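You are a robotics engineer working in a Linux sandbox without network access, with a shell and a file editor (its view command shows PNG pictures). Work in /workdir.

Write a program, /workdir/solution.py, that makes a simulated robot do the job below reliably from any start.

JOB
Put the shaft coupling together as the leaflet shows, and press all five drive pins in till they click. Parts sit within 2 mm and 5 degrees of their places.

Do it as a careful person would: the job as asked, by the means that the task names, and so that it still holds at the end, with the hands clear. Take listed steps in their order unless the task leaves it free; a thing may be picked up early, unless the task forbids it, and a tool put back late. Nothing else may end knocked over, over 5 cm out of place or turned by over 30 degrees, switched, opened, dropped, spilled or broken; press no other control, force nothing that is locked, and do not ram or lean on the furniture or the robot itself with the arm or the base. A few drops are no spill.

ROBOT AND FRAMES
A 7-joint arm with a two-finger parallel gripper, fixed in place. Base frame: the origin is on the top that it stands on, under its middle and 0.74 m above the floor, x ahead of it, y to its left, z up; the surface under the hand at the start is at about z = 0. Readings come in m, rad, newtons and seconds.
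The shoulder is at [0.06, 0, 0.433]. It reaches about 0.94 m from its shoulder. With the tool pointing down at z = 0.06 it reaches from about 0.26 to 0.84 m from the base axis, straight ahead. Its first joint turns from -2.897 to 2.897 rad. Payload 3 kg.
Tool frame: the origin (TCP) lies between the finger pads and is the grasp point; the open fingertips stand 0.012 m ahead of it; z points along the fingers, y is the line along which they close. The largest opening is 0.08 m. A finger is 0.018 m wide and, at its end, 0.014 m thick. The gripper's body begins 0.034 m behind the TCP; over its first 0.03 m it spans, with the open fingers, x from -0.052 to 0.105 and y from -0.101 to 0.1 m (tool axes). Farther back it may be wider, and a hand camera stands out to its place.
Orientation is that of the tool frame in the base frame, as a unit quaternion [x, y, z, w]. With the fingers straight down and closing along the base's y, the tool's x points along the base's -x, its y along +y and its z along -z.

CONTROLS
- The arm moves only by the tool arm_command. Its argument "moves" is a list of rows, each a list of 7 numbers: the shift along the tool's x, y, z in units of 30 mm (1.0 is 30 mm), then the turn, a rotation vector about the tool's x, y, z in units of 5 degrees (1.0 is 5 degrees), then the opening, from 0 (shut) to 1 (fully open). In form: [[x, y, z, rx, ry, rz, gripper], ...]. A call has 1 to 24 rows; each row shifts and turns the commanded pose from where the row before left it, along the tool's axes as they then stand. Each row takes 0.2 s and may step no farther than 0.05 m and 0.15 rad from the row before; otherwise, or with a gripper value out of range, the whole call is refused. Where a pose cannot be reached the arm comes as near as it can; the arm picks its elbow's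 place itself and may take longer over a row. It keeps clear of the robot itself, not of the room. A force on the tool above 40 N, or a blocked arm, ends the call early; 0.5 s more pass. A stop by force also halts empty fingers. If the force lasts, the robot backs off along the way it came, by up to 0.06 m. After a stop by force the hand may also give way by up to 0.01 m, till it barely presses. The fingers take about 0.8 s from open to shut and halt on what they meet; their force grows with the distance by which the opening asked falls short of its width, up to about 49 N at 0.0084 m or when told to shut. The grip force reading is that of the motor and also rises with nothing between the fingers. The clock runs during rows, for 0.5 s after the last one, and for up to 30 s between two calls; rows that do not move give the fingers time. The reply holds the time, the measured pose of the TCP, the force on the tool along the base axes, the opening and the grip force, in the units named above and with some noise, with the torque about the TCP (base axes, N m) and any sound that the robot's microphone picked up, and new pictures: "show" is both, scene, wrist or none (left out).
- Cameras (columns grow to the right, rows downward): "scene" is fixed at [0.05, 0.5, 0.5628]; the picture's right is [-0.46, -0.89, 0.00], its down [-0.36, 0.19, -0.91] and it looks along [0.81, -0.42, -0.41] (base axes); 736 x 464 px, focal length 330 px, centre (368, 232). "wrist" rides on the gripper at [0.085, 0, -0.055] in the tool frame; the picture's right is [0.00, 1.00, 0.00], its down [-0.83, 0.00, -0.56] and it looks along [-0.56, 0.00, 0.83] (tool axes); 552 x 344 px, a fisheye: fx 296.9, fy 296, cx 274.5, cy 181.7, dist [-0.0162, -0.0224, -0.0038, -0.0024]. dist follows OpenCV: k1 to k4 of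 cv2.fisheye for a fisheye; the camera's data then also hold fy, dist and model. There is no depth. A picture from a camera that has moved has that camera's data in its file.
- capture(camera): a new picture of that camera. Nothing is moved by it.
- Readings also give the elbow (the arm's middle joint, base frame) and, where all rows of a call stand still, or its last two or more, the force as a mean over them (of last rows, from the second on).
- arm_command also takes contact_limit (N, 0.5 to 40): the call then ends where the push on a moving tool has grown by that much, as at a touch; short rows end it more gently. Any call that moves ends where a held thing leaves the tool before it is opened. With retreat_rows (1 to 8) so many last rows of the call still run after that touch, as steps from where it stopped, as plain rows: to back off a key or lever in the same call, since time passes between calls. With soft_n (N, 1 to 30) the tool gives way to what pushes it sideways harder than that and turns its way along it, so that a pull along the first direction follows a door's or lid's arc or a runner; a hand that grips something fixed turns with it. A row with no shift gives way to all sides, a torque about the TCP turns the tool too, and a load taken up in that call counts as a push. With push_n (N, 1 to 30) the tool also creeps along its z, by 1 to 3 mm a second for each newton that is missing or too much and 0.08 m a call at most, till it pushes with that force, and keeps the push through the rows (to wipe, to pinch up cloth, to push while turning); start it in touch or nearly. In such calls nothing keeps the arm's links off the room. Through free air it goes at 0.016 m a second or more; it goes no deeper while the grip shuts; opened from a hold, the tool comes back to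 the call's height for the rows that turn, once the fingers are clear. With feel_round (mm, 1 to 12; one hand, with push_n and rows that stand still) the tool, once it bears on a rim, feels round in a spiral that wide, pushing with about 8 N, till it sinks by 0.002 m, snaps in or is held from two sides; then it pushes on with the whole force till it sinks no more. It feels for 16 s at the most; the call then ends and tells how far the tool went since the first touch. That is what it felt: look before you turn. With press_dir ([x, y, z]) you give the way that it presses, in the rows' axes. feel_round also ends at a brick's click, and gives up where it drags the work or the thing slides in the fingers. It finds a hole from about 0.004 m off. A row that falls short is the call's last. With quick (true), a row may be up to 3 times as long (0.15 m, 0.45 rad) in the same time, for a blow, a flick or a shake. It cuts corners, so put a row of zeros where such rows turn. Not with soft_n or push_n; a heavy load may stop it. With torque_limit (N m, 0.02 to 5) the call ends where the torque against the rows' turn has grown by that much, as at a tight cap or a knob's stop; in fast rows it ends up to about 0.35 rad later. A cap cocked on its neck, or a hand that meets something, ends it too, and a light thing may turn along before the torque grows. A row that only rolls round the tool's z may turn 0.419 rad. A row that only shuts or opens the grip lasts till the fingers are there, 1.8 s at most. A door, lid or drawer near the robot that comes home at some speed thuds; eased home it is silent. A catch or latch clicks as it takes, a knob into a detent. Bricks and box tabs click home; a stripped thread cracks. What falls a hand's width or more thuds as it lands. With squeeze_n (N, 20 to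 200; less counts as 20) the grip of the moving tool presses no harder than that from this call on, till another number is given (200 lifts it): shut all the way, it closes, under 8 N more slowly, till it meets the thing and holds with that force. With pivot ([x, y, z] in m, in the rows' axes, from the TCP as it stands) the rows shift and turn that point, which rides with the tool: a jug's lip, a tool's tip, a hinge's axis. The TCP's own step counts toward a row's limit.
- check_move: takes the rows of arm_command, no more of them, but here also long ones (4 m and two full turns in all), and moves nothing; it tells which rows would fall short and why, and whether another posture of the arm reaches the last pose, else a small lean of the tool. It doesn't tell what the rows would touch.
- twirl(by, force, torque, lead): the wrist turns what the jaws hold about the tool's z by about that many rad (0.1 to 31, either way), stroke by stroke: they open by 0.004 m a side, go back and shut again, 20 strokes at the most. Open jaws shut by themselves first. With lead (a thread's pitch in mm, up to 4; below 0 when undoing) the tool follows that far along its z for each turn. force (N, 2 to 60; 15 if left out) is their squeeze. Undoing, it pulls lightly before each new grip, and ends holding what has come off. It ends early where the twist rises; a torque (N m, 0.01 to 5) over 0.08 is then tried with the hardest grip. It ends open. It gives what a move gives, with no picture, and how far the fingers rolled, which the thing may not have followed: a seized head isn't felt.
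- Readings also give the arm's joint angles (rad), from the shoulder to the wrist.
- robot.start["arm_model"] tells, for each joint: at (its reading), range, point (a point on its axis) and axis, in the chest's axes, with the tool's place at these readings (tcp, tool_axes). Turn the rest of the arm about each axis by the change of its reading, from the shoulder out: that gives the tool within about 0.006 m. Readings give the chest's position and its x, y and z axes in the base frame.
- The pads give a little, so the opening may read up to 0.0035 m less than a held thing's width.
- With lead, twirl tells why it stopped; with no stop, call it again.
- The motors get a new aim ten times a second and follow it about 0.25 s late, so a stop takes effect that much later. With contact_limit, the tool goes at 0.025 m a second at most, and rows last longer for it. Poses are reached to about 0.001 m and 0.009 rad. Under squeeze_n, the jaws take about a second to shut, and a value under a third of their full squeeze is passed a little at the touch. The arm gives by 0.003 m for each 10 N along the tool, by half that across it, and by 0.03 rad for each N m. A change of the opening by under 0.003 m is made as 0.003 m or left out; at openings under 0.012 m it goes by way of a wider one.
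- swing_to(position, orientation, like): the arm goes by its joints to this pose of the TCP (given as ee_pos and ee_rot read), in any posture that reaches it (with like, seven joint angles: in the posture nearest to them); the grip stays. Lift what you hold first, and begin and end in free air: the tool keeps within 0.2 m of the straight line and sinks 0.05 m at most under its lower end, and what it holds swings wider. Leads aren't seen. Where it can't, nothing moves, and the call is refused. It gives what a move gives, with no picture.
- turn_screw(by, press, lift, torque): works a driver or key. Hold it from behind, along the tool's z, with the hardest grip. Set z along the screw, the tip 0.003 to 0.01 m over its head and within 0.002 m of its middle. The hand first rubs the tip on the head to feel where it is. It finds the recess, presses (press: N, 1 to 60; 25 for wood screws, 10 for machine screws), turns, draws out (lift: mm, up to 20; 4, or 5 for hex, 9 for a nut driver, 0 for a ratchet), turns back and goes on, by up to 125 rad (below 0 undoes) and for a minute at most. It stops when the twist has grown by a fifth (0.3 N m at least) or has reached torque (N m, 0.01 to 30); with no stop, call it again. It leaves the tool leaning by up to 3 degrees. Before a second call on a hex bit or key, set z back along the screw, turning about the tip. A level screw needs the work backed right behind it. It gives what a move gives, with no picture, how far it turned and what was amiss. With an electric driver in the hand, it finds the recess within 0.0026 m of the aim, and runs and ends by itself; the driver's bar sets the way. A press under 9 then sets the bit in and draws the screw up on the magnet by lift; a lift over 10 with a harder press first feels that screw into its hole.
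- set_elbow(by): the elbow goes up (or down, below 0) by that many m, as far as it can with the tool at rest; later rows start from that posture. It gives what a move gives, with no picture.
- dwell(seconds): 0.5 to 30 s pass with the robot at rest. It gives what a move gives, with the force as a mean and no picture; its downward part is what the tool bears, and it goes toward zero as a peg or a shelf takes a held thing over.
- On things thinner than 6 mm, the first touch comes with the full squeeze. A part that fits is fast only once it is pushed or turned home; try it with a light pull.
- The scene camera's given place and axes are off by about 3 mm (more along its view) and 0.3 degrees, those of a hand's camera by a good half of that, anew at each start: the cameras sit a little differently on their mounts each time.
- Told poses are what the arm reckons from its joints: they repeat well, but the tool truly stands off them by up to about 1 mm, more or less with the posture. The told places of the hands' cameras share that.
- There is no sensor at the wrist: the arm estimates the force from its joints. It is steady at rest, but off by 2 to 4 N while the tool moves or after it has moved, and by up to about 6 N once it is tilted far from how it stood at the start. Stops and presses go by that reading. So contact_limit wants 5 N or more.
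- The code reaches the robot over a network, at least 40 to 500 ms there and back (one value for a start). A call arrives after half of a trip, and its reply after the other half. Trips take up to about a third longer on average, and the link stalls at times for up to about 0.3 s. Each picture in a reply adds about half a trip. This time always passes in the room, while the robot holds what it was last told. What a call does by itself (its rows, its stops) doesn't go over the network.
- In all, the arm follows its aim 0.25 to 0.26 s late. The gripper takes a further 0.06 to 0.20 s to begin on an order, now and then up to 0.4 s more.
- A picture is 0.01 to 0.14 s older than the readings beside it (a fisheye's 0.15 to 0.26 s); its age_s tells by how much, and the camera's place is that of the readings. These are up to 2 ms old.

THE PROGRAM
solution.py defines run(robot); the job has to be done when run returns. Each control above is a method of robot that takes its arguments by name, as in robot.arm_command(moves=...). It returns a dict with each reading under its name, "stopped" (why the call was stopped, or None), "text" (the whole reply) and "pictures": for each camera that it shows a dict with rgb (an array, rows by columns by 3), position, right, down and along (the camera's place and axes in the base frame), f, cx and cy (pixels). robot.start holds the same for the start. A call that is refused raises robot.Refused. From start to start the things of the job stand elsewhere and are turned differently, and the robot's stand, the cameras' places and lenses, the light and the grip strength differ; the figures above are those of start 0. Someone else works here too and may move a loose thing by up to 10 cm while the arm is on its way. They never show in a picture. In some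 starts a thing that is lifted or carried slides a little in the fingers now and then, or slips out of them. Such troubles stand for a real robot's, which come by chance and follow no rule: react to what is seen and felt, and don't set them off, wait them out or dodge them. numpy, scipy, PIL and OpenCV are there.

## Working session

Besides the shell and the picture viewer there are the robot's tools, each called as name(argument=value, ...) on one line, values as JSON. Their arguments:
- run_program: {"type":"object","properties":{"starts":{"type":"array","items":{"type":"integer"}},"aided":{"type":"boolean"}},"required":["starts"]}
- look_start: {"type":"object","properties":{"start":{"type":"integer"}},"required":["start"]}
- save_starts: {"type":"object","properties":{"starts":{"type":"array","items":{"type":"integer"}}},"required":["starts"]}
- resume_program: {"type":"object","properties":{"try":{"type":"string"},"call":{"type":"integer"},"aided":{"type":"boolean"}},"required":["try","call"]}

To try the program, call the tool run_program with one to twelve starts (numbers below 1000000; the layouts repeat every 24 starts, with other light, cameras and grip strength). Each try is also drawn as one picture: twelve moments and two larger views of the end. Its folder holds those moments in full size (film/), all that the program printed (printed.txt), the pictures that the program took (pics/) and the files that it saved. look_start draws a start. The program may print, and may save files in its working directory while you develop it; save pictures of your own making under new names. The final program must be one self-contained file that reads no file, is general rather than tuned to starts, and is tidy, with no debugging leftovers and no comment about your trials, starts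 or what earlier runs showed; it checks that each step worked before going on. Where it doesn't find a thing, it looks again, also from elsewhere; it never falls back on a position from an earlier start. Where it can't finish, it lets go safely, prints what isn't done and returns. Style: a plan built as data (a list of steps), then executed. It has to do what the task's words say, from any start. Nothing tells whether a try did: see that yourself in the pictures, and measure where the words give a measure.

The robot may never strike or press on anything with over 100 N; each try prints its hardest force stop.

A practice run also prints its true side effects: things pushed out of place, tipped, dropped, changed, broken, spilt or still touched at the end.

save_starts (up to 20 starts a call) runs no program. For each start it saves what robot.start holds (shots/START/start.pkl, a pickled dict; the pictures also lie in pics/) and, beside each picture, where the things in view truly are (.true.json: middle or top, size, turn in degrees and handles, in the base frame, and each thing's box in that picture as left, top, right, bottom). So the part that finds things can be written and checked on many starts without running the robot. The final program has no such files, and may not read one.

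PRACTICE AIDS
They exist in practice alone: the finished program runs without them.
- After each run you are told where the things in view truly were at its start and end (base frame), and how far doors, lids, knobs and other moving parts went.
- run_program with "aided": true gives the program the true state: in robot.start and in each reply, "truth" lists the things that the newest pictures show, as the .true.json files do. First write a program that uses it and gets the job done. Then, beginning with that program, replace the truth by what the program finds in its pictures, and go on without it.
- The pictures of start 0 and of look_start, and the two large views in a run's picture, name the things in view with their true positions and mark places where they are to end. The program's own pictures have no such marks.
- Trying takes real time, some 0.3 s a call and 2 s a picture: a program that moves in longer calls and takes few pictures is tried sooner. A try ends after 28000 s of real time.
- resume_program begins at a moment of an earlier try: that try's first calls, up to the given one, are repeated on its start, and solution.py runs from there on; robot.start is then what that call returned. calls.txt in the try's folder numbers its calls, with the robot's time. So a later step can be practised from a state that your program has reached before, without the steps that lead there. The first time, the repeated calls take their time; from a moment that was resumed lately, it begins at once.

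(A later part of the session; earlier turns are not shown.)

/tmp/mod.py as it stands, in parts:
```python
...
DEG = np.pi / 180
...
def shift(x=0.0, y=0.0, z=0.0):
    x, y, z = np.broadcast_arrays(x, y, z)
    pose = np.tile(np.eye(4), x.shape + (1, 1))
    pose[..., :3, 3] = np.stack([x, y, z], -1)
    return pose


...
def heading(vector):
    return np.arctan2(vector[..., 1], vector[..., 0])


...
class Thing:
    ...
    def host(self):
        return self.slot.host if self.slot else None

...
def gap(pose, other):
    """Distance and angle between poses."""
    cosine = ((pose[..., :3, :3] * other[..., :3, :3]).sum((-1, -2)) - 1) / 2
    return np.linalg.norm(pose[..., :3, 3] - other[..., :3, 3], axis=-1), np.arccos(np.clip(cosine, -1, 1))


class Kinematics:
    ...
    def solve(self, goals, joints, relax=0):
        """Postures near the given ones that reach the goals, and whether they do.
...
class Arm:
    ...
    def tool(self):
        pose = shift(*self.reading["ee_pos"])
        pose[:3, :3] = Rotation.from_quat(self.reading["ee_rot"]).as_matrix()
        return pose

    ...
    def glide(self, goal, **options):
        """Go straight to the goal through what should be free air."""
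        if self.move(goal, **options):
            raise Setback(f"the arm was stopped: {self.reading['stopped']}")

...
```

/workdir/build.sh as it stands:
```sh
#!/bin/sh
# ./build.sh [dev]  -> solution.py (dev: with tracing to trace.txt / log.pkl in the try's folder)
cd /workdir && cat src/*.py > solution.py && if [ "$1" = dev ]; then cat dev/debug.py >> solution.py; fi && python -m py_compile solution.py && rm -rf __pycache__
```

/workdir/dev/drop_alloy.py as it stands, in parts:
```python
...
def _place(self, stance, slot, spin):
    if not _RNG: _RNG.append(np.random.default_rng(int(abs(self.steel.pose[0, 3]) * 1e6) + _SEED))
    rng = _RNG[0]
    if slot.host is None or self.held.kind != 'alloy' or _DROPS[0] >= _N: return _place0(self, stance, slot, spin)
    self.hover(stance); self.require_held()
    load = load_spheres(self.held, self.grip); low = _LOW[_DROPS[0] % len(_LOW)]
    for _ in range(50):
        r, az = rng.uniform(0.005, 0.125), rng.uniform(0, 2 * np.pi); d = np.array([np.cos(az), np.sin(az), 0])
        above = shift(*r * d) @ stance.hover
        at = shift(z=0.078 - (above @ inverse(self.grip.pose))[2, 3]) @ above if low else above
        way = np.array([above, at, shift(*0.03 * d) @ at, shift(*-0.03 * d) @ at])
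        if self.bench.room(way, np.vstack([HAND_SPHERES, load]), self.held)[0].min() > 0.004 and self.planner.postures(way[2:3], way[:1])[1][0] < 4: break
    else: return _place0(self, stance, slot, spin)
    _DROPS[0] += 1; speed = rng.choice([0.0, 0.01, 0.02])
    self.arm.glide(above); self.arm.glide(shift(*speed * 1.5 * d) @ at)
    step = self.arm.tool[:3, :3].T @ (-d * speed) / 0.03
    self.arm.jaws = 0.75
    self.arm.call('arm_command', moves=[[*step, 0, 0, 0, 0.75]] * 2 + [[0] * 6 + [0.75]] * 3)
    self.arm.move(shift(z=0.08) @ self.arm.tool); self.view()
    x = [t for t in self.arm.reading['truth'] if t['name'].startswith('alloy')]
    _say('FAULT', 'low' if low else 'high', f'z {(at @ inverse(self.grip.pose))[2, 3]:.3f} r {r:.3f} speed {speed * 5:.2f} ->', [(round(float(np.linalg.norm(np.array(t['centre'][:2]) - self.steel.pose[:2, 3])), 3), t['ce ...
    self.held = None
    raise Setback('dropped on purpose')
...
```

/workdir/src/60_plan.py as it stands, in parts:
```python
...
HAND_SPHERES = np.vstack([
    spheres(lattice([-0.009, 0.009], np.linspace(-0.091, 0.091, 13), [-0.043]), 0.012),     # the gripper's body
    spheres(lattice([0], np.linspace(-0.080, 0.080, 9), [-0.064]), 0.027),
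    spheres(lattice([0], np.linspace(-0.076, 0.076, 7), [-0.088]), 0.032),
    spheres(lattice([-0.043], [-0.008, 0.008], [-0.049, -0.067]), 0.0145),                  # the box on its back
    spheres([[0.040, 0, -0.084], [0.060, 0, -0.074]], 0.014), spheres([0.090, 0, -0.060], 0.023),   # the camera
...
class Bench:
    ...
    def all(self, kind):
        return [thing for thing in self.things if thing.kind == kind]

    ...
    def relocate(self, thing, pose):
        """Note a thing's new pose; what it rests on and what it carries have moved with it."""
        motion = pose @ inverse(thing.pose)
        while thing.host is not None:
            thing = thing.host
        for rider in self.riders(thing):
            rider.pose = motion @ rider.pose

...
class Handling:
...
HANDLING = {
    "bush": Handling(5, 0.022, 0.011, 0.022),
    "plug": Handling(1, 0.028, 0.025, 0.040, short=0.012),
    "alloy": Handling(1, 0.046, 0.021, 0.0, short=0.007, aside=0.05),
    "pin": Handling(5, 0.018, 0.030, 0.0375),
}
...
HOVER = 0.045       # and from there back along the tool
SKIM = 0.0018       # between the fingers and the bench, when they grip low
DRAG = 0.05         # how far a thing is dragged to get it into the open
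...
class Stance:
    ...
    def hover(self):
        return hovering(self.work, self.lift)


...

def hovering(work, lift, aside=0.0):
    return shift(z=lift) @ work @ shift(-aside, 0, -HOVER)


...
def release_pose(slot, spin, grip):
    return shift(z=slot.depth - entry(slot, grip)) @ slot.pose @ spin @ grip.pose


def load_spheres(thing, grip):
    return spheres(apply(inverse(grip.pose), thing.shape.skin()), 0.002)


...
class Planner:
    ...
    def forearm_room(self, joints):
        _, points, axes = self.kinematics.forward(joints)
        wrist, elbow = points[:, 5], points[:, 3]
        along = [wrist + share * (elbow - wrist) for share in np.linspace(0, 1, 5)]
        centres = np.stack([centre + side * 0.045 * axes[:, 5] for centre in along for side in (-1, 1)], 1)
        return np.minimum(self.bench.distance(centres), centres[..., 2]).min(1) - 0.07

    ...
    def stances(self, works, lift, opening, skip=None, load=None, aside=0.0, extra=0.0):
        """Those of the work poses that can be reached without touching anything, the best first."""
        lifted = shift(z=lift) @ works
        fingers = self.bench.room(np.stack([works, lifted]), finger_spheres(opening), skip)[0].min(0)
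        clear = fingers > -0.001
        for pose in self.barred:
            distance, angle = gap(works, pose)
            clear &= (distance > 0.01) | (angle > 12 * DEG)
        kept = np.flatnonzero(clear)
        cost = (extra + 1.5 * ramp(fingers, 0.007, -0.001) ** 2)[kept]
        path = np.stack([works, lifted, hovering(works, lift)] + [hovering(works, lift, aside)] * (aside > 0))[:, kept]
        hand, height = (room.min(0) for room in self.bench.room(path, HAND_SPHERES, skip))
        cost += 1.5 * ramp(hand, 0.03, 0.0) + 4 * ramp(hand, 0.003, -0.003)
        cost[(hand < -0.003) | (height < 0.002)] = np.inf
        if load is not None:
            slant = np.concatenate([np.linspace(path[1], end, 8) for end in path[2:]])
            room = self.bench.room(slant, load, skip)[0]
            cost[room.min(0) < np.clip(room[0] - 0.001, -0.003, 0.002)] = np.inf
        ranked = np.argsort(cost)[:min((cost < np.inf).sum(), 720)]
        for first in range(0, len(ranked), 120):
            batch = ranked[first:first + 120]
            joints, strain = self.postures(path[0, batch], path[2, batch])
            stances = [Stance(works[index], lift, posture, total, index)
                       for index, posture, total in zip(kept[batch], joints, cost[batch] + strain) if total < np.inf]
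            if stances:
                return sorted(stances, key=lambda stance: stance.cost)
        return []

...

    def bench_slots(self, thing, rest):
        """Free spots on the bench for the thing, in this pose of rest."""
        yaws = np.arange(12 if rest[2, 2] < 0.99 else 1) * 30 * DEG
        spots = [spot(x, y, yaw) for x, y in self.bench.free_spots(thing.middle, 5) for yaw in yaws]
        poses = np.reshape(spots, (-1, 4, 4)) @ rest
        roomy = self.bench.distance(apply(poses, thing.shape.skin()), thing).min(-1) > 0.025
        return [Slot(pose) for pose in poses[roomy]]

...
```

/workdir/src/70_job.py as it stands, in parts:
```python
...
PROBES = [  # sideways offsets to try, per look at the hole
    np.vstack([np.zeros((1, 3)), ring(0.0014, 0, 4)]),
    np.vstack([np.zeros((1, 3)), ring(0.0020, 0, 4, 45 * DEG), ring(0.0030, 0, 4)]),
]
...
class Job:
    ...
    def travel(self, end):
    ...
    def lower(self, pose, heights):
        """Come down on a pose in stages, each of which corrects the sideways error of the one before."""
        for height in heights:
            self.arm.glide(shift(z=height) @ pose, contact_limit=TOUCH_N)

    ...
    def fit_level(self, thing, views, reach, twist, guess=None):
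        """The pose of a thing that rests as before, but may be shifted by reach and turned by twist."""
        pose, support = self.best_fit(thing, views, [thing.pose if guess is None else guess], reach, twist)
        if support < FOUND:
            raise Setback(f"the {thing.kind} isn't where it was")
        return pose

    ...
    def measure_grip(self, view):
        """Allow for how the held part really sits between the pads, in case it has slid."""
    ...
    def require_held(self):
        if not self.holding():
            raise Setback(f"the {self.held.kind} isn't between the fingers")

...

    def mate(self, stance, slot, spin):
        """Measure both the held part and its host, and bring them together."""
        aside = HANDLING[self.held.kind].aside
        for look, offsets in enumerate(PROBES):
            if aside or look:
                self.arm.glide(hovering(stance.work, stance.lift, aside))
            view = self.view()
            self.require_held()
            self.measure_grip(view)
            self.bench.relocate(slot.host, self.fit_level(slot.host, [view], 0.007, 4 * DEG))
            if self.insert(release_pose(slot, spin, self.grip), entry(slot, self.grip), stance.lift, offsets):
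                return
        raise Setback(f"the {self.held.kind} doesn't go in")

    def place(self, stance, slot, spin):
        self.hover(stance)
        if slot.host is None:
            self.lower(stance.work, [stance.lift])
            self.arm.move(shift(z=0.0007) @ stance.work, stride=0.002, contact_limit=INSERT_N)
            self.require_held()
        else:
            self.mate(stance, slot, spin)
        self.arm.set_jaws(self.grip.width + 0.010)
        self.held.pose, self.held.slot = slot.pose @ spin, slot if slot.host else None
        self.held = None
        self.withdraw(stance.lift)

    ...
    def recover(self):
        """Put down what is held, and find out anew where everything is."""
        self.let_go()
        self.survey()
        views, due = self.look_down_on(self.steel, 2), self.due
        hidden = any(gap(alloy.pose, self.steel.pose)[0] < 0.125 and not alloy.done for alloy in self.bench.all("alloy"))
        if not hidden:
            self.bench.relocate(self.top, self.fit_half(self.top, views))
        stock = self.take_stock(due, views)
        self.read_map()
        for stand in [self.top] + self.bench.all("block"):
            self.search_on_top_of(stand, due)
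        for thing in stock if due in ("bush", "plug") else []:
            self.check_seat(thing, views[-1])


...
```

```bash
cd /workdir; cp -r src dev/src_046; python - <<'EOF'
import re
p='src/60_plan.py'; s=open(p).read()
s=s.replace('''    "alloy": Handling(1, 0.046, 0.021, 0.0, short=0.007, aside=0.05),''','''    "alloy": Handling(1, 0.046, 0.021, 0.0, short=0.007, aside=0.047),''')
s=s.replace('''SKIM = 0.0018 ''','''RUN_UP = 0.13       # how far beside the coupling the alloy half gets to the height at which it clears the plug
SKIM = 0.0018 ''')
s=s.replace('''def hovering(work, lift, aside=0.0):
    return shift(z=lift) @ work @ shift(-aside, 0, -HOVER)
''','''def hovering(work, lift):
    return shift(z=lift) @ work @ shift(z=-HOVER)


def viewpoint(work, lift, aside):
    """Where the camera sees the slot past the held part: hovering, or no higher than lifted and to the side."""
    if not aside:
        return hovering(work, lift)
    x, y = work[..., 0, 0], work[..., 1, 0]
    return shift(-aside * x / (x * x + y * y), -aside * y / (x * x + y * y), lift) @ work
''')
s=s.replace('''[hovering(works, lift, aside)] * (aside > 0))[:, kept]''','''[viewpoint(works, lift, aside)] * (aside > 0))[:, kept]''')
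s=s.replace('''    def bench_slots(self, thing, rest):''','''    def run_up(self, stance, thing, grip):
        """Where to start a level glide to the stance, best on the hand's side of it: (offset, posture), or None."""
        bearings = heading(self.arm.tool[:3, 3] - stance.work[:3, 3]) + np.array([0, 25, -25, 50, -50, 80, -80]) * DEG
        offsets = shift(RUN_UP * np.cos(bearings), RUN_UP * np.sin(bearings), stance.lift)
        joints, reached = self.kinematics.solve(offsets @ stance.work, np.tile(stance.joints, (len(offsets), 1)))
        way = np.linspace(offsets @ stance.work, viewpoint(stance.work, stance.lift, HANDLING[thing.kind].aside), 10)
        room = self.bench.room(way, np.vstack([HAND_SPHERES, load_spheres(thing, grip)]), thing)[0].min(0)
        usable = (reached & (np.abs(joints - stance.joints).max(1) < 0.8) & (joints[:, 3] > 0.45)
                  & (room > 0.008) & (self.forearm_room(joints) > 0.005))
        return next(zip(offsets[usable], joints[usable]), None)

    def bench_slots(self, thing, rest):''')
open(p,'w').write(s)
p='src/70_job.py'; s=open(p).read()
s=s.replace('''    def mate(self, stance, slot, spin):
        """Measure both the held part and its host, and bring them together."""
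        aside = HANDLING[self.held.kind].aside
        for look, offsets in enumerate(PROBES):
            if aside or look:
                self.arm.glide(hovering(stance.work, stance.lift, aside))
            view = self.view()
            self.require_held()
            self.measure_grip(view)
            self.bench.relocate(slot.host, self.fit_level(slot.host, [view], 0.007, 4 * DEG))
''','''    def check_grip(self):
        """See that the part is still held, and how; returns the view."""
        view = self.view()
        self.require_held()
        self.measure_grip(view)
        return view

    def approach(self, stance, slot, spin):
        """Take the held part to its host. The heavy half is carried low and comes in level from the side."""
        run_up = self.planner.run_up(stance, self.held, self.grip) if self.held.kind == "alloy" else None
        if run_up is not None:
            with suppress(Impasse):
                offset, joints = run_up
                self.travel(joints)
                self.check_grip()
                self.arm.glide(offset @ release_pose(slot, spin, self.grip))
                return
        self.hover(stance)

    def mate(self, stance, slot, spin):
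        """Measure both the held part and its host, and bring them together."""
        aside = HANDLING[self.held.kind].aside
        self.approach(stance, slot, spin)
        for look, offsets in enumerate(PROBES):
            if aside or look:
                self.arm.glide(viewpoint(release_pose(slot, spin, self.grip), stance.lift, aside))
            view = self.check_grip()
            self.bench.relocate(slot.host, self.fit_level(slot.host, [view], 0.007, 4 * DEG))
''')
s=s.replace('''        self.hover(stance)
        if slot.host is None:
            self.lower(stance.work, [stance.lift])''','''        if slot.host is None:
            self.hover(stance)
            self.lower(stance.work, [stance.lift])''')
s=s.replace('''        hidden = any(gap(alloy.pose, self.steel.pose)[0] < 0.125 and not alloy.done for alloy in self.bench.all("alloy"))
        if not hidden:
''','''        strays = [alloy for alloy in self.bench.all("alloy") if not alloy.done]
        if all(gap(alloy.pose, self.steel.pose)[0] > 0.125 for alloy in strays):    # else it hides the steel half
''')
open(p,'w').write(s)
EOF
awk 'length>120{print FILENAME": "FNR": "length}' src/*.py; grep -n "hovering(" src/*.py; cat dev/debug.py; cat dev/drop_alloy.py; cat dev/tr.sh; ls; ls dev; ls tries | tail -30
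```

```text
src/60_plan.py:181:        return hovering(self.work, self.lift)
src/60_plan.py:206:def hovering(work, lift):
src/60_plan.py:213:        return hovering(work, lift)
src/60_plan.py:317:        path = np.stack([works, lifted, hovering(works, lift)] + [viewpoint(works, lift, aside)] * (aside > 0))[:, kept]
src/70_job.py:93:        self.arm.glide(hovering(start, lift))


# ===== development tracing (not part of the final program) =====
import pickle as _pk, time as _time, traceback as _tb
np.set_printoptions(precision=2, suppress=True, linewidth=200)
_T0 = _time.time(); _LOG = []; _JOB = []; _NV = [0]
_KIND = {'steel': 'steel', 'alloy': 'alloy', 'centr': 'plug', 'buffe': 'bush', 'drive': 'pin', 'pin b': 'block'}
_OUT = open('trace.txt', 'w'); _ALL = open('all.txt', 'w')
def _say(*a):
    print(f"[{_JOB[0].arm.reading['time']:.0f}]", *a, file=_OUT, flush=True)
def _tilt(T): return np.degrees(np.arcsin(np.clip(T[2, 0], -1, 1)))
_fit0 = fit; _QUIET = [False]
def fit(thing, views, others, doubt, axes=np.eye(3), search=None, mount_error=None):
    pose, sup = _fit0(thing, views, others, doubt, axes, search, mount_error)
    t = Thing(thing.kind, pose); tr = ''
    c = [x for x in getattr(views[-1], 'truth', None) or [] if _KIND.get(x['name'][:5]) == thing.kind]
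    if c:
        x = min(c, key=lambda x: np.linalg.norm(t.middle - x['centre'])); tr = f"TRUE-ERR {(t.middle - x['centre']) * 1000}"
        if thing.kind in ('steel', 'alloy'): tr += f" yaw {wrap(t.yaw - x['yaw'] * DEG) / DEG:.1f}"
    import sys; who = sys._getframe(1).f_code.co_name
    if who == 'refined': who = 'fit_level'; _QUIET[0] = search[0] == 0.012 and thing.kind in ('bush', 'plug', 'pin')
    else: _QUIET[0] = False
    if _QUIET[0]: return pose, sup
    rv = Rotation.from_matrix(pose[:3, :3] @ thing.pose[:3, :3].T).as_rotvec() @ axes / DEG
    _say(f"  {who} {thing.kind} v{views[-1].number} sup {sup:.2f} d {(t.middle - thing.middle) @ axes * 1000} r {rv}", tr, '' if mount_error is None else f'mount {mount_error[:3] * 1000} {mount_error[3:] / DEG}')
    _LOG.append(('fit', who, thing.kind, thing.pose.copy(), [v.number for v in views], [(o.kind, o.pose.copy(), o is thing.host) for o in others], list(doubt), axes, search, pose.copy(), sup))
    return pose, sup
_pic0 = Arm.picture
def _picture(self):
    p = _pic0(self); _NV[0] += 1; p['number'] = _NV[0]; p['truth'] = self.reading.get('truth')
    q = dict(p); q['rgb'] = cv2.imencode('.png', p['rgb'])[1]
    _LOG.append(('pic', _NV[0], q, self.tool, self.opening, _JOB[0].wood, _JOB[0].mount_error.copy())); return p
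Arm.picture = _picture
_view0 = View.__init__
def _view(self, picture, *a):
    _view0(self, picture, *a); self.number = picture['number']; self.truth = picture['truth']
View.__init__ = _view
_call0 = Arm.call
def _call(self, control, **k):
    try: r = _call0(self, control, **k)
    except Refusal as e: _say('    REFUSED', str(e)[:80], self.joints, np.array(k.get('like', []))); raise
    rd = self.reading
    print(f"[{rd['time']:.1f}]", control, len(k.get('moves', [])), {a: b for a, b in k.items() if a not in ('moves', 'position', 'orientation', 'like')}, 'at', np.array(rd['ee_pos']) * 1000, 'F', rd['ft_force'], 'T', rd['ft_torque'], 'o', rd['opening'], 'q', self.joints, (r or '')[:60], file=_ALL, flush=True)
    odd = [l for l in rd['text'].split('\n') if 'heard' in l or 'reach' in l or 'short' in l]
    if r or odd: _say('   ', control, 'STOP' if r else '', (r or '').replace('the force on the tool changed by as much as was asked','TOUCH').split('; the commanded')[0], odd, 'F', rd['ft_force'], 'at', np.array(rd['ee_pos']) * 1000)
    if control == 'swing_to' and np.abs(self.joints - k['like']).max() > 0.15: _say('    swing posture', np.array(k['like']), '->', self.joints)
    return r
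Arm.call = _call
def _wrap(cls, name, before=None, after=None):
    f = getattr(cls, name)
    def g(self, *a, **k):
        if before: before(self, *a, **k)
        t0 = _time.process_time()
        try: r = f(self, *a, **k)
        except Setback as e:
            if not getattr(e, 'told', 0): _say('!! SETBACK in', name, e); e.told = 1
            raise
        if after: after(self, r, _time.process_time() - t0, *a, **k)
        return r
    setattr(cls, name, g)
_init0 = Job.__init__
def _init(self, robot): _init0(self, robot); _JOB[:] = [self]; _LOG.append(('start', {k: v for k, v in robot.start.items() if k != 'pictures'}))
Job.__init__ = _init
def _mapped(s, r, dt, *a):
    _say(f'map {dt:.0f}s', ' '.join(f'{t.kind}{"L" * int(t.lying)}({t.middle[0]:.3f},{t.middle[1]:.3f})' for t in s.bench.things if not t.slot), 'posts', len(s.bench.posts), 'leaflet', s.bench.leaflet is not None)
    _LOG.append(('map', [(t.kind, t.pose.copy()) for t in s.bench.things], s.bench.leaflet, s.bench.posts, s.bench.inland.astype(np.float16)))
_wrap(Job, 'read_map', after=_mapped)
_wrap(Planner, 'next_transfer', after=lambda s, t, dt, *a: t and _say(f'PLAN w{t.grip.width * 1000:.0f} {t.thing.kind} at {t.thing.middle * 1000} -> {t.slot.host.kind + str(t.slot.hole) if t.slot.host else "bench"} cost {t.cost:.1f} ({t.pick.cost:.1f},{t.place.cost:.1f}) tilts {_tilt(t.pick.work):.0f},{_tilt(t.place.work):.0f} q {t.pick.joints} {t.place.joints} {dt:.1f}s'))
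_wrap(Planner, 'way', after=lambda s, w, dt, *a: len(w) > 1 and _say('   vias', len(w) - 1, f'{dt:.1f}s'))
_wrap(Job, 'insert', after=lambda s, r, dt, work, way_in, *o: _say('  insert', r, f'way {way_in * 1000:.1f} off', (s.arm.tool - work)[:3, 3] * 1000, 'F', s.arm.reading['ft_force']))
_wrap(Job, 'pick', after=lambda s, r, dt, t: _say('  pick', r, s.arm.opening))
_wrap(Job, 'push_down', after=lambda s, r, dt, *a: _say('  push', r))
for _n in ('seat', 'press', 'survey', 'study_steel', 'recover', 'move_clear'): _wrap(Job, _n)
_wrap(Job, 'take_stock', after=lambda s, r, dt, kind, v: _say('  stock', kind, [t.slot.hole for t in r]))
_wrap(Job, 'search_on_top_of', after=lambda s, r, dt, st, kind: [_say('  ON TOP', t.kind, t.middle) for t in s.bench.all(kind) if not t.slot and t.middle[2] > .026])
_wrap(Job, 'best_fit', after=lambda s, r, dt, t, v, g, *a: len(g) > 3 and _say(f'  ANY REST {t.kind} v{v[0].number} sup {r[1]:.2f}', Thing(t.kind, r[0]).middle * 1000, r[0][:3, 2]))
_wrap(Planner, 'drag', after=lambda s, r, dt, t: _say(f'DRAG {t.kind} at {t.middle * 1000} cost {r[0].cost:.1f} tilt {_tilt(r[1]):.0f} opening {r[2]:.3f}'))
_wrap(Job, 'draw_out', after=lambda s, r, dt, t: _say('  drawn to', t.middle * 1000))
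_wrap(Planner, 'shove', after=lambda s, r, dt, st, t: _say(f'SHOVE off {t.kind} at {t.middle * 1000} cost {r[0].cost:.1f} tilt {_tilt(r[1]):.0f} step {r[2][:3, 3] * 1000} {dt:.0f}s'))
_wrap(Job, 'look_under', after=lambda s, r, dt: _say('  low views', [v.number for v in r]))
_wrap(Job, 'uncover', after=lambda s, r, dt, k: _say('  uncover', r, s.steel.pose[:3, 3] * 1000))
_RESUME = None
_carry0 = carry_out
def carry_out(job, step):
    n = PLAN.index(step); b = job.bench
    if _RESUME and n < _RESUME[1]: return True
    if _RESUME and n == _RESUME[1]:
        d = [e[2] for e in _pk.load(open(_RESUME[0], 'rb')) if e[:2] == ('state', n)][0]
        b.things = [Thing(k, p, None, dn) for k, p, dn, _ in d['things']]
        for t, (_, _, _, sl) in zip(b.things, d['things']): t.slot = sl and Slot(sl[0], b.things[sl[1]], *sl[2:])
        b.leaflet, b.posts, b.inland = d['leaflet'], d['posts'], d['inland'].astype(float); job.steel = b.all('steel')[0]
        job.wood, job.mount_error, job.surveys, job.arm.jaws = d['wood'], d['mount'], d['surveys'], d['jaws']; job.pressed = [b.things[i] for i in d['pressed']]
    if job.steel and job.held is None:
        ix = {id(t): i for i, t in enumerate(b.things)}
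        _LOG.append(('state', n, dict(things=[(t.kind, t.pose.copy(), t.done, t.slot and (t.slot.local, ix[id(t.host)], t.slot.hole, t.slot.depth, t.slot.lift)) for t in b.things], leaflet=b.leaflet, posts=b.posts,
            inland=b.inland.astype(np.float16), wood=job.wood, mount=job.mount_error.copy(), surveys=job.surveys, jaws=job.arm.jaws, pressed=[ix[id(t)] for t in job.pressed], time=job.arm.reading['time'], joints=job.arm.joints)))
    _say('STEP', n, step.words)
    if _RESUME and n >= _RESUME[2]: raise SystemExit
    return _carry0(job, step)
_run0 = run
def run(robot):
    if _RESUME: robot.start = {**[e[1] for e in _pk.load(open(_RESUME[0], 'rb')) if e[0] == 'start'][0], **robot.start}
    try: _run0(robot)
    except SystemExit: pass
    except Exception: _say(_tb.format_exc()); print(_tb.format_exc()[-600:])
    finally:
        _say('END cpu', round(_time.process_time()), 'real', round(_time.time() - _T0)); _pk.dump(_LOG, open('log.pkl', 'wb'))

# ===== dev only: let go of the alloy half near the coupling, to practise finding it again =====
_RNG = []; _place0 = Job.place; _DROPS = [0]
def _place(self, stance, slot, spin):
    if not _RNG: _RNG.append(np.random.default_rng(int(abs(self.steel.pose[0, 3]) * 1e6) + _SEED))
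    rng = _RNG[0]
    if slot.host is None or self.held.kind != 'alloy' or _DROPS[0] >= _N: return _place0(self, stance, slot, spin)
    self.hover(stance); self.require_held()
    load = load_spheres(self.held, self.grip); low = _LOW[_DROPS[0] % len(_LOW)]
    for _ in range(50):
        r, az = rng.uniform(0.005, 0.125), rng.uniform(0, 2 * np.pi); d = np.array([np.cos(az), np.sin(az), 0])
        above = shift(*r * d) @ stance.hover
        at = shift(z=0.078 - (above @ inverse(self.grip.pose))[2, 3]) @ above if low else above
        way = np.array([above, at, shift(*0.03 * d) @ at, shift(*-0.03 * d) @ at])
        if self.bench.room(way, np.vstack([HAND_SPHERES, load]), self.held)[0].min() > 0.004 and self.planner.postures(way[2:3], way[:1])[1][0] < 4: break
    else: return _place0(self, stance, slot, spin)
    _DROPS[0] += 1; speed = rng.choice([0.0, 0.01, 0.02])
    self.arm.glide(above); self.arm.glide(shift(*speed * 1.5 * d) @ at)
    step = self.arm.tool[:3, :3].T @ (-d * speed) / 0.03
    self.arm.jaws = 0.75
    self.arm.call('arm_command', moves=[[*step, 0, 0, 0, 0.75]] * 2 + [[0] * 6 + [0.75]] * 3)
    self.arm.move(shift(z=0.08) @ self.arm.tool); self.view()
    x = [t for t in self.arm.reading['truth'] if t['name'].startswith('alloy')]
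    _say('FAULT', 'low' if low else 'high', f'z {(at @ inverse(self.grip.pose))[2, 3]:.3f} r {r:.3f} speed {speed * 5:.2f} ->', [(round(float(np.linalg.norm(np.array(t['centre'][:2]) - self.steel.pose[:2, 3])), 3), t['centre'][2], t['tilt']) for t in x])
    self.held = None
    raise Setback('dropped on purpose')
Job.place = _place
_carry1 = carry_out
def carry_out(job, step):
    if PLAN.index(step) > 9: raise SystemExit
    _say('STEP', PLAN.index(step), step.words); fails = 0
    for attempt in range(30):
        try:
            if attempt: job.recover()
            if attempt: step.action(job, *step.arguments)
            else: return _first(job, step)
            return True
        except Setback as e:
            fails = 0 if 'purpose' in str(e) else fails + 1
            if fails > 2: _say('GAVE UP'); raise SystemExit
def _first(job, step):
    if PLAN.index(step) == 9: _LOG.append(('nine', job.arm.reading['time']))
    global ATTEMPTS
    if PLAN.index(step) < 9: return _carry1(job, step)
    ATTEMPTS = 1
    if _carry1(job, step): return True
    raise Setback('purpose')
_N = 8; _LOW = (True, True, True, True, False, False, False, False); _SEED = 0
#!/bin/bash
# dev/tr.sh TRY FROM_TIME TO_TIME : condensed trace
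awk -v a=$2 -v b=$3 '{t=substr($1,2)+0} t>=a && t<=b' /workdir/runs/$1*/trace.txt | grep -v -E "\] map |fit_level (steel|alloy|block)|vias|STEP" | sed -E 's/ q \[.*//; s/ +/ /g; s/stopped in //; s/the force on the tool changed.*/TOUCH/; s/; the commanded.*//; s/TRUE-ERR/E/; s/\[ /[/g' | cut -c1-${W:-150}
__pycache__
build.sh
dev
pics
runs
shots
solution.py
src
start0
base.py
cam.py
cold.py
common.py
debug.py
drop_alloy.py
faults.py
faults2.py
kin.py
last_pin.py
load.py
maps
mc_pin.py
mk_maps.py
peek_probe.py
probe_low.py
probe_swing.py
resume.py
solution_030.py
solution_037.py
solution_24of24.py
src_023
src_025
src_027
src_030
src_037
src_046
summ.py
t_find.py
t_fit.py
t_grip.py
t_plan.py
t_why.py
tr.sh
tuck.py
tune.py
x.py
x_press.pyls: cannot access 'tries': No such file or directory
```

```bash
cd /workdir; ./build.sh dev; tail -3 solution.py | cut -c1-150; cat dev/summ.py; ls runs | tail -8
```

```text
    except Exception: _say(_tb.format_exc()); print(_tb.format_exc()[-600:])
    finally:
        _say('END cpu', round(_time.process_time()), 'real', round(_time.time() - _T0)); _pk.dump(_LOG, open('log.pkl', 'wb'))
"""python dev/summ.py 010 [starts] : one line per try + oddities"""
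import sys,glob,re
for d in sorted(glob.glob(f'/workdir/runs/{sys.argv[1]}_*')):
    if sys.argv[2:] and d.split('start')[-1] not in sys.argv[2:]: continue
    L=open(d+'/trace.txt').read().split('\n'); seq=''; odd=[]; grips=[]
    for l in L:
        l=re.sub(' +',' ',l)
        if 'PLAN' in l: k=l.split()[3]; seq+=' '+{'bush':'b','plug':'g','alloy':'a','pin':'p'}[k]+('>B'+l.split()[2][1:] if '-> bench' in l else '')
        elif 'TOUCH' in l: seq+='.'
        elif 'pick False' in l: seq+='?'
        elif 'insert False' in l: seq+='X'
        elif l.split()[1:2]==['STEP']: pass
        elif 'REFUSED' in l: seq+='R'
        elif ' push ' in l: seq+='!' if 'True' in l else '~'
        elif 'SETBACK' in l: seq+=' ##'; odd.append(l[:100])
        elif 'snap' in l and 'STOP' not in l: pass
        elif any(w in l for w in('STOP','heard','reach','short','posture','Error','Traceback')): odd.append(l[:150])
        elif 'measure_grip' in l:
            grips.append(l)
            if len(grips)%2==0:
                a,b=[float(x.split('sup ')[1][:4]) for x in grips[-2:]]
                if a<.65 or b>a+.25: odd.append(grips[-2][:120]+' || '+grips[-1].split('sup')[1][:90])
        elif 'sup ' in l and float(l.split('sup ')[1][:4])<.55 and 'block' not in l: odd.append(l[:130])
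    print(d.split('/')[-1],seq,L[-2])
    for o in odd[:int(__import__('os').environ.get('N',14))]: print('    ',o)
041_start101
042_start96
043_start98
044_start101
045_start25
045_start28
045_start33
045_start41
```

run_program(starts=[98,101,96,28,41,33])

```text
start 98: the program ran to its end; ended at 936 s after 545 calls; force stops 0; side effects: none; picture: runs/046_start98/film.png
truly, at the start (base frame, m): steel coupling half middle [0.587, 0.093, 0.023], turned 136.0 degrees; centring plug middle [0.404, -0.007, 0.02], turned -150.0 degrees; alloy coupling half middle [0.219, -0.06, 0.019], turned 131.0 degrees; buffer bush middle [0.701, 0.275, 0.01], turned -171.0 degrees; buffer bush middle [0.491, -0.027, 0.01], turned -52.0 degrees; buffer bush middle [0.442, 0.383, 0.01], turned 53.0 degrees; buffer bush middle [0.437, 0.248, 0.01], turned 75.0 degrees; buffer bush middle [0.493, 0.061, 0.01], turned -180.0 degrees; drive pin middle [0.706, 0.125, 0.008], turned 134.0 degrees; drive pin middle [0.422, 0.093, 0.008], turned 69.0 degrees; drive pin middle [0.385, -0.081, 0.008], turned 139.0 degrees; drive pin middle [0.381, 0.059, 0.008], turned 48.0 degrees; drive pin middle [0.455, -0.278, 0.008], turned 22.0 degrees; shaft coupling leaflet middle [0.728, -0.135, 0.133], turned -135.0 degrees; pin block middle [0.417, -0.191, 0.013], turned -135.0 degrees
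truly, at the end (base frame, m): steel coupling half middle [0.587, 0.093, 0.023], turned 136.0 degrees; centring plug middle [0.587, 0.093, 0.048], turned -122.0 degrees; alloy coupling half middle [0.587, 0.093, 0.069], turned 136.0 degrees; drive pin middle [0.626, 0.088, 0.052], turned -6.0 degrees; drive pin middle [0.551, 0.074, 0.052], turned -135.0 degrees; drive pin middle [0.594, 0.054, 0.052], turned -75.0 degrees; drive pin middle [0.558, 0.121, 0.052], turned -156.0 degrees; drive pin middle [0.604, 0.129, 0.052], turned 25.0 degrees; shaft coupling leaflet middle [0.728, -0.135, 0.133], turned -135.0 degrees; pin block middle [0.417, -0.191, 0.013], turned -135.0 degrees
put bush 1 into a pocket: the arm was stopped: the held thing left the tool; the commanded pose is now the measured one
set pin 2 into its hole: the arm was stopped: stopped in row 4: the held thing left the tool; the commanded pose is now the measured one
The coupling is assembled and all five pins have clicked.

start 101: the program ran to its end; ended at 983 s after 564 calls; force stops 0; side effects: none; picture: runs/046_start101/film.png
truly, at the start (base frame, m): steel coupling half middle [0.313, 0.407, 0.023], turned 146.0 degrees; centring plug middle [0.18, 0.4, 0.02], turned 142.0 degrees; alloy coupling half middle [0.237, 0.228, 0.019], turned 9.0 degrees; buffer bush middle [0.265, 0.737, 0.01], turned 38.0 degrees; buffer bush middle [0.392, 0.542, 0.01], turned 124.0 degrees; buffer bush middle [0.152, 0.63, 0.01], turned 162.0 degrees; buffer bush middle [0.391, 0.59, 0.01], turned -3.0 degrees; buffer bush middle [0.247, 0.674, 0.01], turned -34.0 degrees; drive pin middle [0.267, 0.532, 0.008], turned -134.0 degrees; drive pin middle [0.198, 0.498,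 0.008], turned 121.0 degrees; drive pin middle [0.451, 0.362, 0.008], turned 131.0 degrees; drive pin middle [0.335, 0.192, 0.008], turned 36.0 degrees; drive pin middle [0.433, 0.06, 0.008], turned -118.0 degrees; shaft coupling leaflet middle [0.579, 0.4, 0.133], turned -90.0 degrees; pin block middle [0.38, 0.16, 0.013], turned -90.0 degrees
truly, at the end (base frame, m): steel coupling half middle [0.313, 0.407, 0.023], turned 146.0 degrees; centring plug middle [0.313, 0.407, 0.048], turned 128.0 degrees; alloy coupling half middle [0.313, 0.407, 0.069], turned 146.0 degrees; drive pin middle [0.282, 0.382, 0.052], turned 48.0 degrees; drive pin middle [0.28, 0.429, 0.052], turned 110.0 degrees; drive pin middle [0.327, 0.37, 0.052], turned -64.0 degrees; drive pin middle [0.353, 0.409, 0.052], turned 97.0 degrees; drive pin middle [0.324, 0.446, 0.052], turned 68.0 degrees; shaft coupling leaflet middle [0.579, 0.4, 0.133], turned -90.0 degrees; pin block middle [0.38, 0.16, 0.013], turned -90.0 degrees
set pin 2 into its hole: the arm was stopped: stopped in row 4: the held thing left the tool; the commanded pose is now the measured one
set pin 4 into its hole: the arm was stopped: the held thing left the tool; the commanded pose is now the measured one
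The coupling is assembled and all five pins have clicked.

start 96: the program ran to its end; ended at 1359 s after 685 calls; force stops 0; side effects: none; picture: runs/046_start96/film.png
truly, at the start (base frame, m): steel coupling half middle [0.753, 0.28, 0.023], turned 139.0 degrees; centring plug middle [0.27, -0.181, 0.02], turned 89.0 degrees; alloy coupling half middle [0.312, 0.0, 0.019], turned -111.0 degrees; buffer bush middle [0.377, 0.092, 0.01], turned -165.0 degrees; buffer bush middle [0.705, 0.443, 0.01], turned 36.0 degrees; buffer bush middle [0.503, 0.343, 0.01], turned -159.0 degrees; buffer bush middle [0.749, 0.121, 0.01], turned 23.0 degrees; buffer bush middle [0.669, 0.184, 0.01], turned 114.0 degrees; drive pin middle [0.757, 0.054, 0.008], turned -41.0 degrees; drive pin middle [0.435, 0.027, 0.008], turned 176.0 degrees; drive pin middle [0.538, -0.159, 0.008], turned -60.0 degrees; drive pin middle [0.506, -0.062, 0.008], turned -65.0 degrees; drive pin middle [0.481, -0.222, 0.008], turned 24.0 degrees; pin block middle [0.502, -0.127, 0.013], turned -134.0 degrees; shaft coupling leaflet middle [0.802, -0.085, 0.133], turned -136.0 degrees
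truly, at the end (base frame, m): steel coupling half middle [0.796, 0.222, 0.023], turned 137.0 degrees; centring plug middle [0.797, 0.222, 0.048], turned 13.0 degrees; alloy coupling half middle [0.796, 0.222, 0.069], turned 137.0 degrees; drive pin middle [0.813, 0.258, 0.052], turned -66.0 degrees; drive pin middle [0.836, 0.217, 0.052], turned -160.0 degrees; drive pin middle [0.761, 0.202, 0.052], turned -121.0 degrees; drive pin middle [0.804, 0.182, 0.052], turned -77.0 degrees; drive pin middle [0.767, 0.249, 0.052], turned 168.0 degrees; shaft coupling leaflet middle [0.802, -0.085, 0.133], turned -136.0 degrees; paint marker middle [1.122, 0.218, 0.007], turned -160.0 degrees
put bush 1 into a pocket: the steel isn't where it was
put bush 5 into a pocket: the arm was stopped: the held thing left the tool; the commanded pose is now the measured one
put bush 5 into a pocket: the arm was stopped: the held thing left the tool; the commanded pose is now the measured one
set pin 5 into its hole: the arm was stopped: stopped in row 4: the held thing left the tool; the commanded pose is now the measured one
The coupling is assembled and all five pins have clicked.

start 28: the program ran to its end; ended at 680 s after 443 calls; force stops 1, the hardest at 40 N; side effects: none; picture: runs/046_start28/film.png
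truly, at the start (base frame, m): steel coupling half middle [0.413, 0.374, 0.023], turned -176.0 degrees; centring plug middle [0.308, 0.285, 0.02], turned -137.0 degrees; alloy coupling half middle [0.213, 0.036, 0.019], turned -103.0 degrees; buffer bush middle [0.157, 0.51, 0.01], turned 176.0 degrees; buffer bush middle [0.458, 0.624, 0.01], turned -133.0 degrees; buffer bush middle [0.235, 0.33, 0.01], turned -87.0 degrees; buffer bush middle [0.323, 0.525, 0.01], turned -27.0 degrees; buffer bush middle [0.335, 0.654, 0.01], turned -167.0 degrees; drive pin middle [0.263, 0.158, 0.008], turned -39.0 degrees; drive pin middle [0.303, 0.437, 0.008], turned 24.0 degrees; drive pin middle [0.195, 0.257, 0.008], turned -114.0 degrees; drive pin middle [0.527, 0.038, 0.008], turned -14.0 degrees; drive pin middle [0.367, 0.04, 0.008], turned -103.0 degrees; shaft coupling leaflet middle [0.611, 0.335, 0.133], turned -94.0 degrees; pin block middle [0.43, 0.11, 0.013], turned -90.0 degrees
truly, at the end (base frame, m): steel coupling half middle [0.413, 0.375, 0.023], turned -176.0 degrees; centring plug middle [0.413, 0.375, 0.048], turned -134.0 degrees; alloy coupling half middle [0.413, 0.375, 0.069], turned -176.0 degrees; drive pin middle [0.443, 0.401, 0.052], turned 43.0 degrees; drive pin middle [0.373, 0.372, 0.052], turned -157.0 degrees; drive pin middle [0.447, 0.354, 0.052], turned -45.0 degrees; drive pin middle [0.398, 0.412, 0.052], turned 105.0 degrees; drive pin middle [0.404, 0.336, 0.052], turned -83.0 degrees; shaft coupling leaflet middle [0.611, 0.335, 0.133], turned -94.0 degrees; pin block middle [0.43, 0.11, 0.013], turned -90.0 degrees
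The coupling is assembled and all five pins have clicked.

start 41: the program ran to its end; ended at 840 s after 457 calls; force stops 0; side effects: none; picture: runs/046_start41/film.png
truly, at the start (base frame, m): steel coupling half middle [0.399, 0.384, 0.023], turned 9.0 degrees; centring plug middle [0.167, 0.331, 0.02], turned 13.0 degrees; alloy coupling half middle [0.246, 0.131, 0.019], turned 99.0 degrees; buffer bush middle [0.303, 0.643, 0.01], turned -86.0 degrees; buffer bush middle [0.403, 0.725, 0.01], turned 109.0 degrees; buffer bush middle [0.2, 0.488, 0.01], turned 124.0 degrees; buffer bush middle [0.446, 0.536, 0.01], turned -82.0 degrees; buffer bush middle [0.266, 0.366, 0.01], turned 24.0 degrees; drive pin middle [0.337, 0.01, 0.008], turned -92.0 degrees; drive pin middle [0.39, -0.017, 0.008], turned -92.0 degrees; drive pin middle [0.507, 0.004, 0.008], turned -64.0 degrees; drive pin middle [0.315, 0.25, 0.008], turned -166.0 degrees; drive pin middle [0.497, 0.134, 0.008], turned -37.0 degrees; shaft coupling leaflet middle [0.614, 0.506, 0.133], turned -86.0 degrees; pin block middle [0.43, 0.16, 0.013], turned -90.0 degrees
truly, at the end (base frame, m): steel coupling half middle [0.399, 0.384, 0.023], turned 9.0 degrees; centring plug middle [0.399, 0.384, 0.048], turned 11.0 degrees; alloy coupling half middle [0.399, 0.384, 0.069], turned 9.0 degrees; drive pin middle [0.371, 0.356, 0.052], turned -127.0 degrees; drive pin middle [0.418, 0.349, 0.052], turned -62.0 degrees; drive pin middle [0.439, 0.391, 0.052], turned 49.0 degrees; drive pin middle [0.364, 0.402, 0.052], turned 162.0 degrees; drive pin middle [0.405, 0.424, 0.052], turned 58.0 degrees; shaft coupling leaflet middle [0.614, 0.506, 0.133], turned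 -86.0 degrees; pin block middle [0.43, 0.16, 0.013], turned -90.0 degrees
The coupling is assembled and all five pins have clicked.

start 33: the program ran to its end; ended at 775 s after 472 calls; force stops 0; side effects: none; picture: runs/046_start33/film.png
truly, at the start (base frame, m): steel coupling half middle [0.474, 0.268, 0.023], turned 86.0 degrees; centring plug middle [0.605, 0.179, 0.02], turned -47.0 degrees; alloy coupling half middle [0.868, 0.127, 0.019], turned -114.0 degrees; buffer bush middle [0.411, 0.377, 0.01], turned -46.0 degrees; buffer bush middle [0.209, 0.212, 0.01], turned 22.0 degrees; buffer bush middle [0.305, -0.018, 0.01], turned 77.0 degrees; buffer bush middle [0.213, 0.335, 0.01], turned -97.0 degrees; buffer bush middle [0.277, 0.133, 0.01], turned -153.0 degrees; drive pin middle [0.488, 0.131, 0.008], turned -140.0 degrees; drive pin middle [0.723, 0.188, 0.008], turned -38.0 degrees; drive pin middle [0.627, 0.384, 0.008], turned 84.0 degrees; drive pin middle [0.621, 0.305, 0.008], turned -70.0 degrees; drive pin middle [0.747, 0.267, 0.008], turned 47.0 degrees; shaft coupling leaflet middle [0.469, 0.517, 0.133], turned -1.0 degrees; pin block middle [0.762, 0.345, 0.013], turned 4.0 degrees
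truly, at the end (base frame, m): steel coupling half middle [0.474, 0.268, 0.023], turned 86.0 degrees; centring plug middle [0.474, 0.268, 0.048], turned -20.0 degrees; alloy coupling half middle [0.474, 0.268, 0.069], turned 86.0 degrees; drive pin middle [0.448, 0.237, 0.052], turned -104.0 degrees; drive pin middle [0.437, 0.283, 0.052], turned 157.0 degrees; drive pin middle [0.477, 0.308, 0.052], turned 68.0 degrees; drive pin middle [0.513, 0.277, 0.052], turned 36.0 degrees; drive pin middle [0.495, 0.234, 0.052], turned -33.0 degrees; shaft coupling leaflet middle [0.469, 0.517, 0.133], turned -1.0 degrees; pin block middle [0.762, 0.345, 0.013], turned 4.0 degrees
The coupling is assembled and all five pins have clicked.
```

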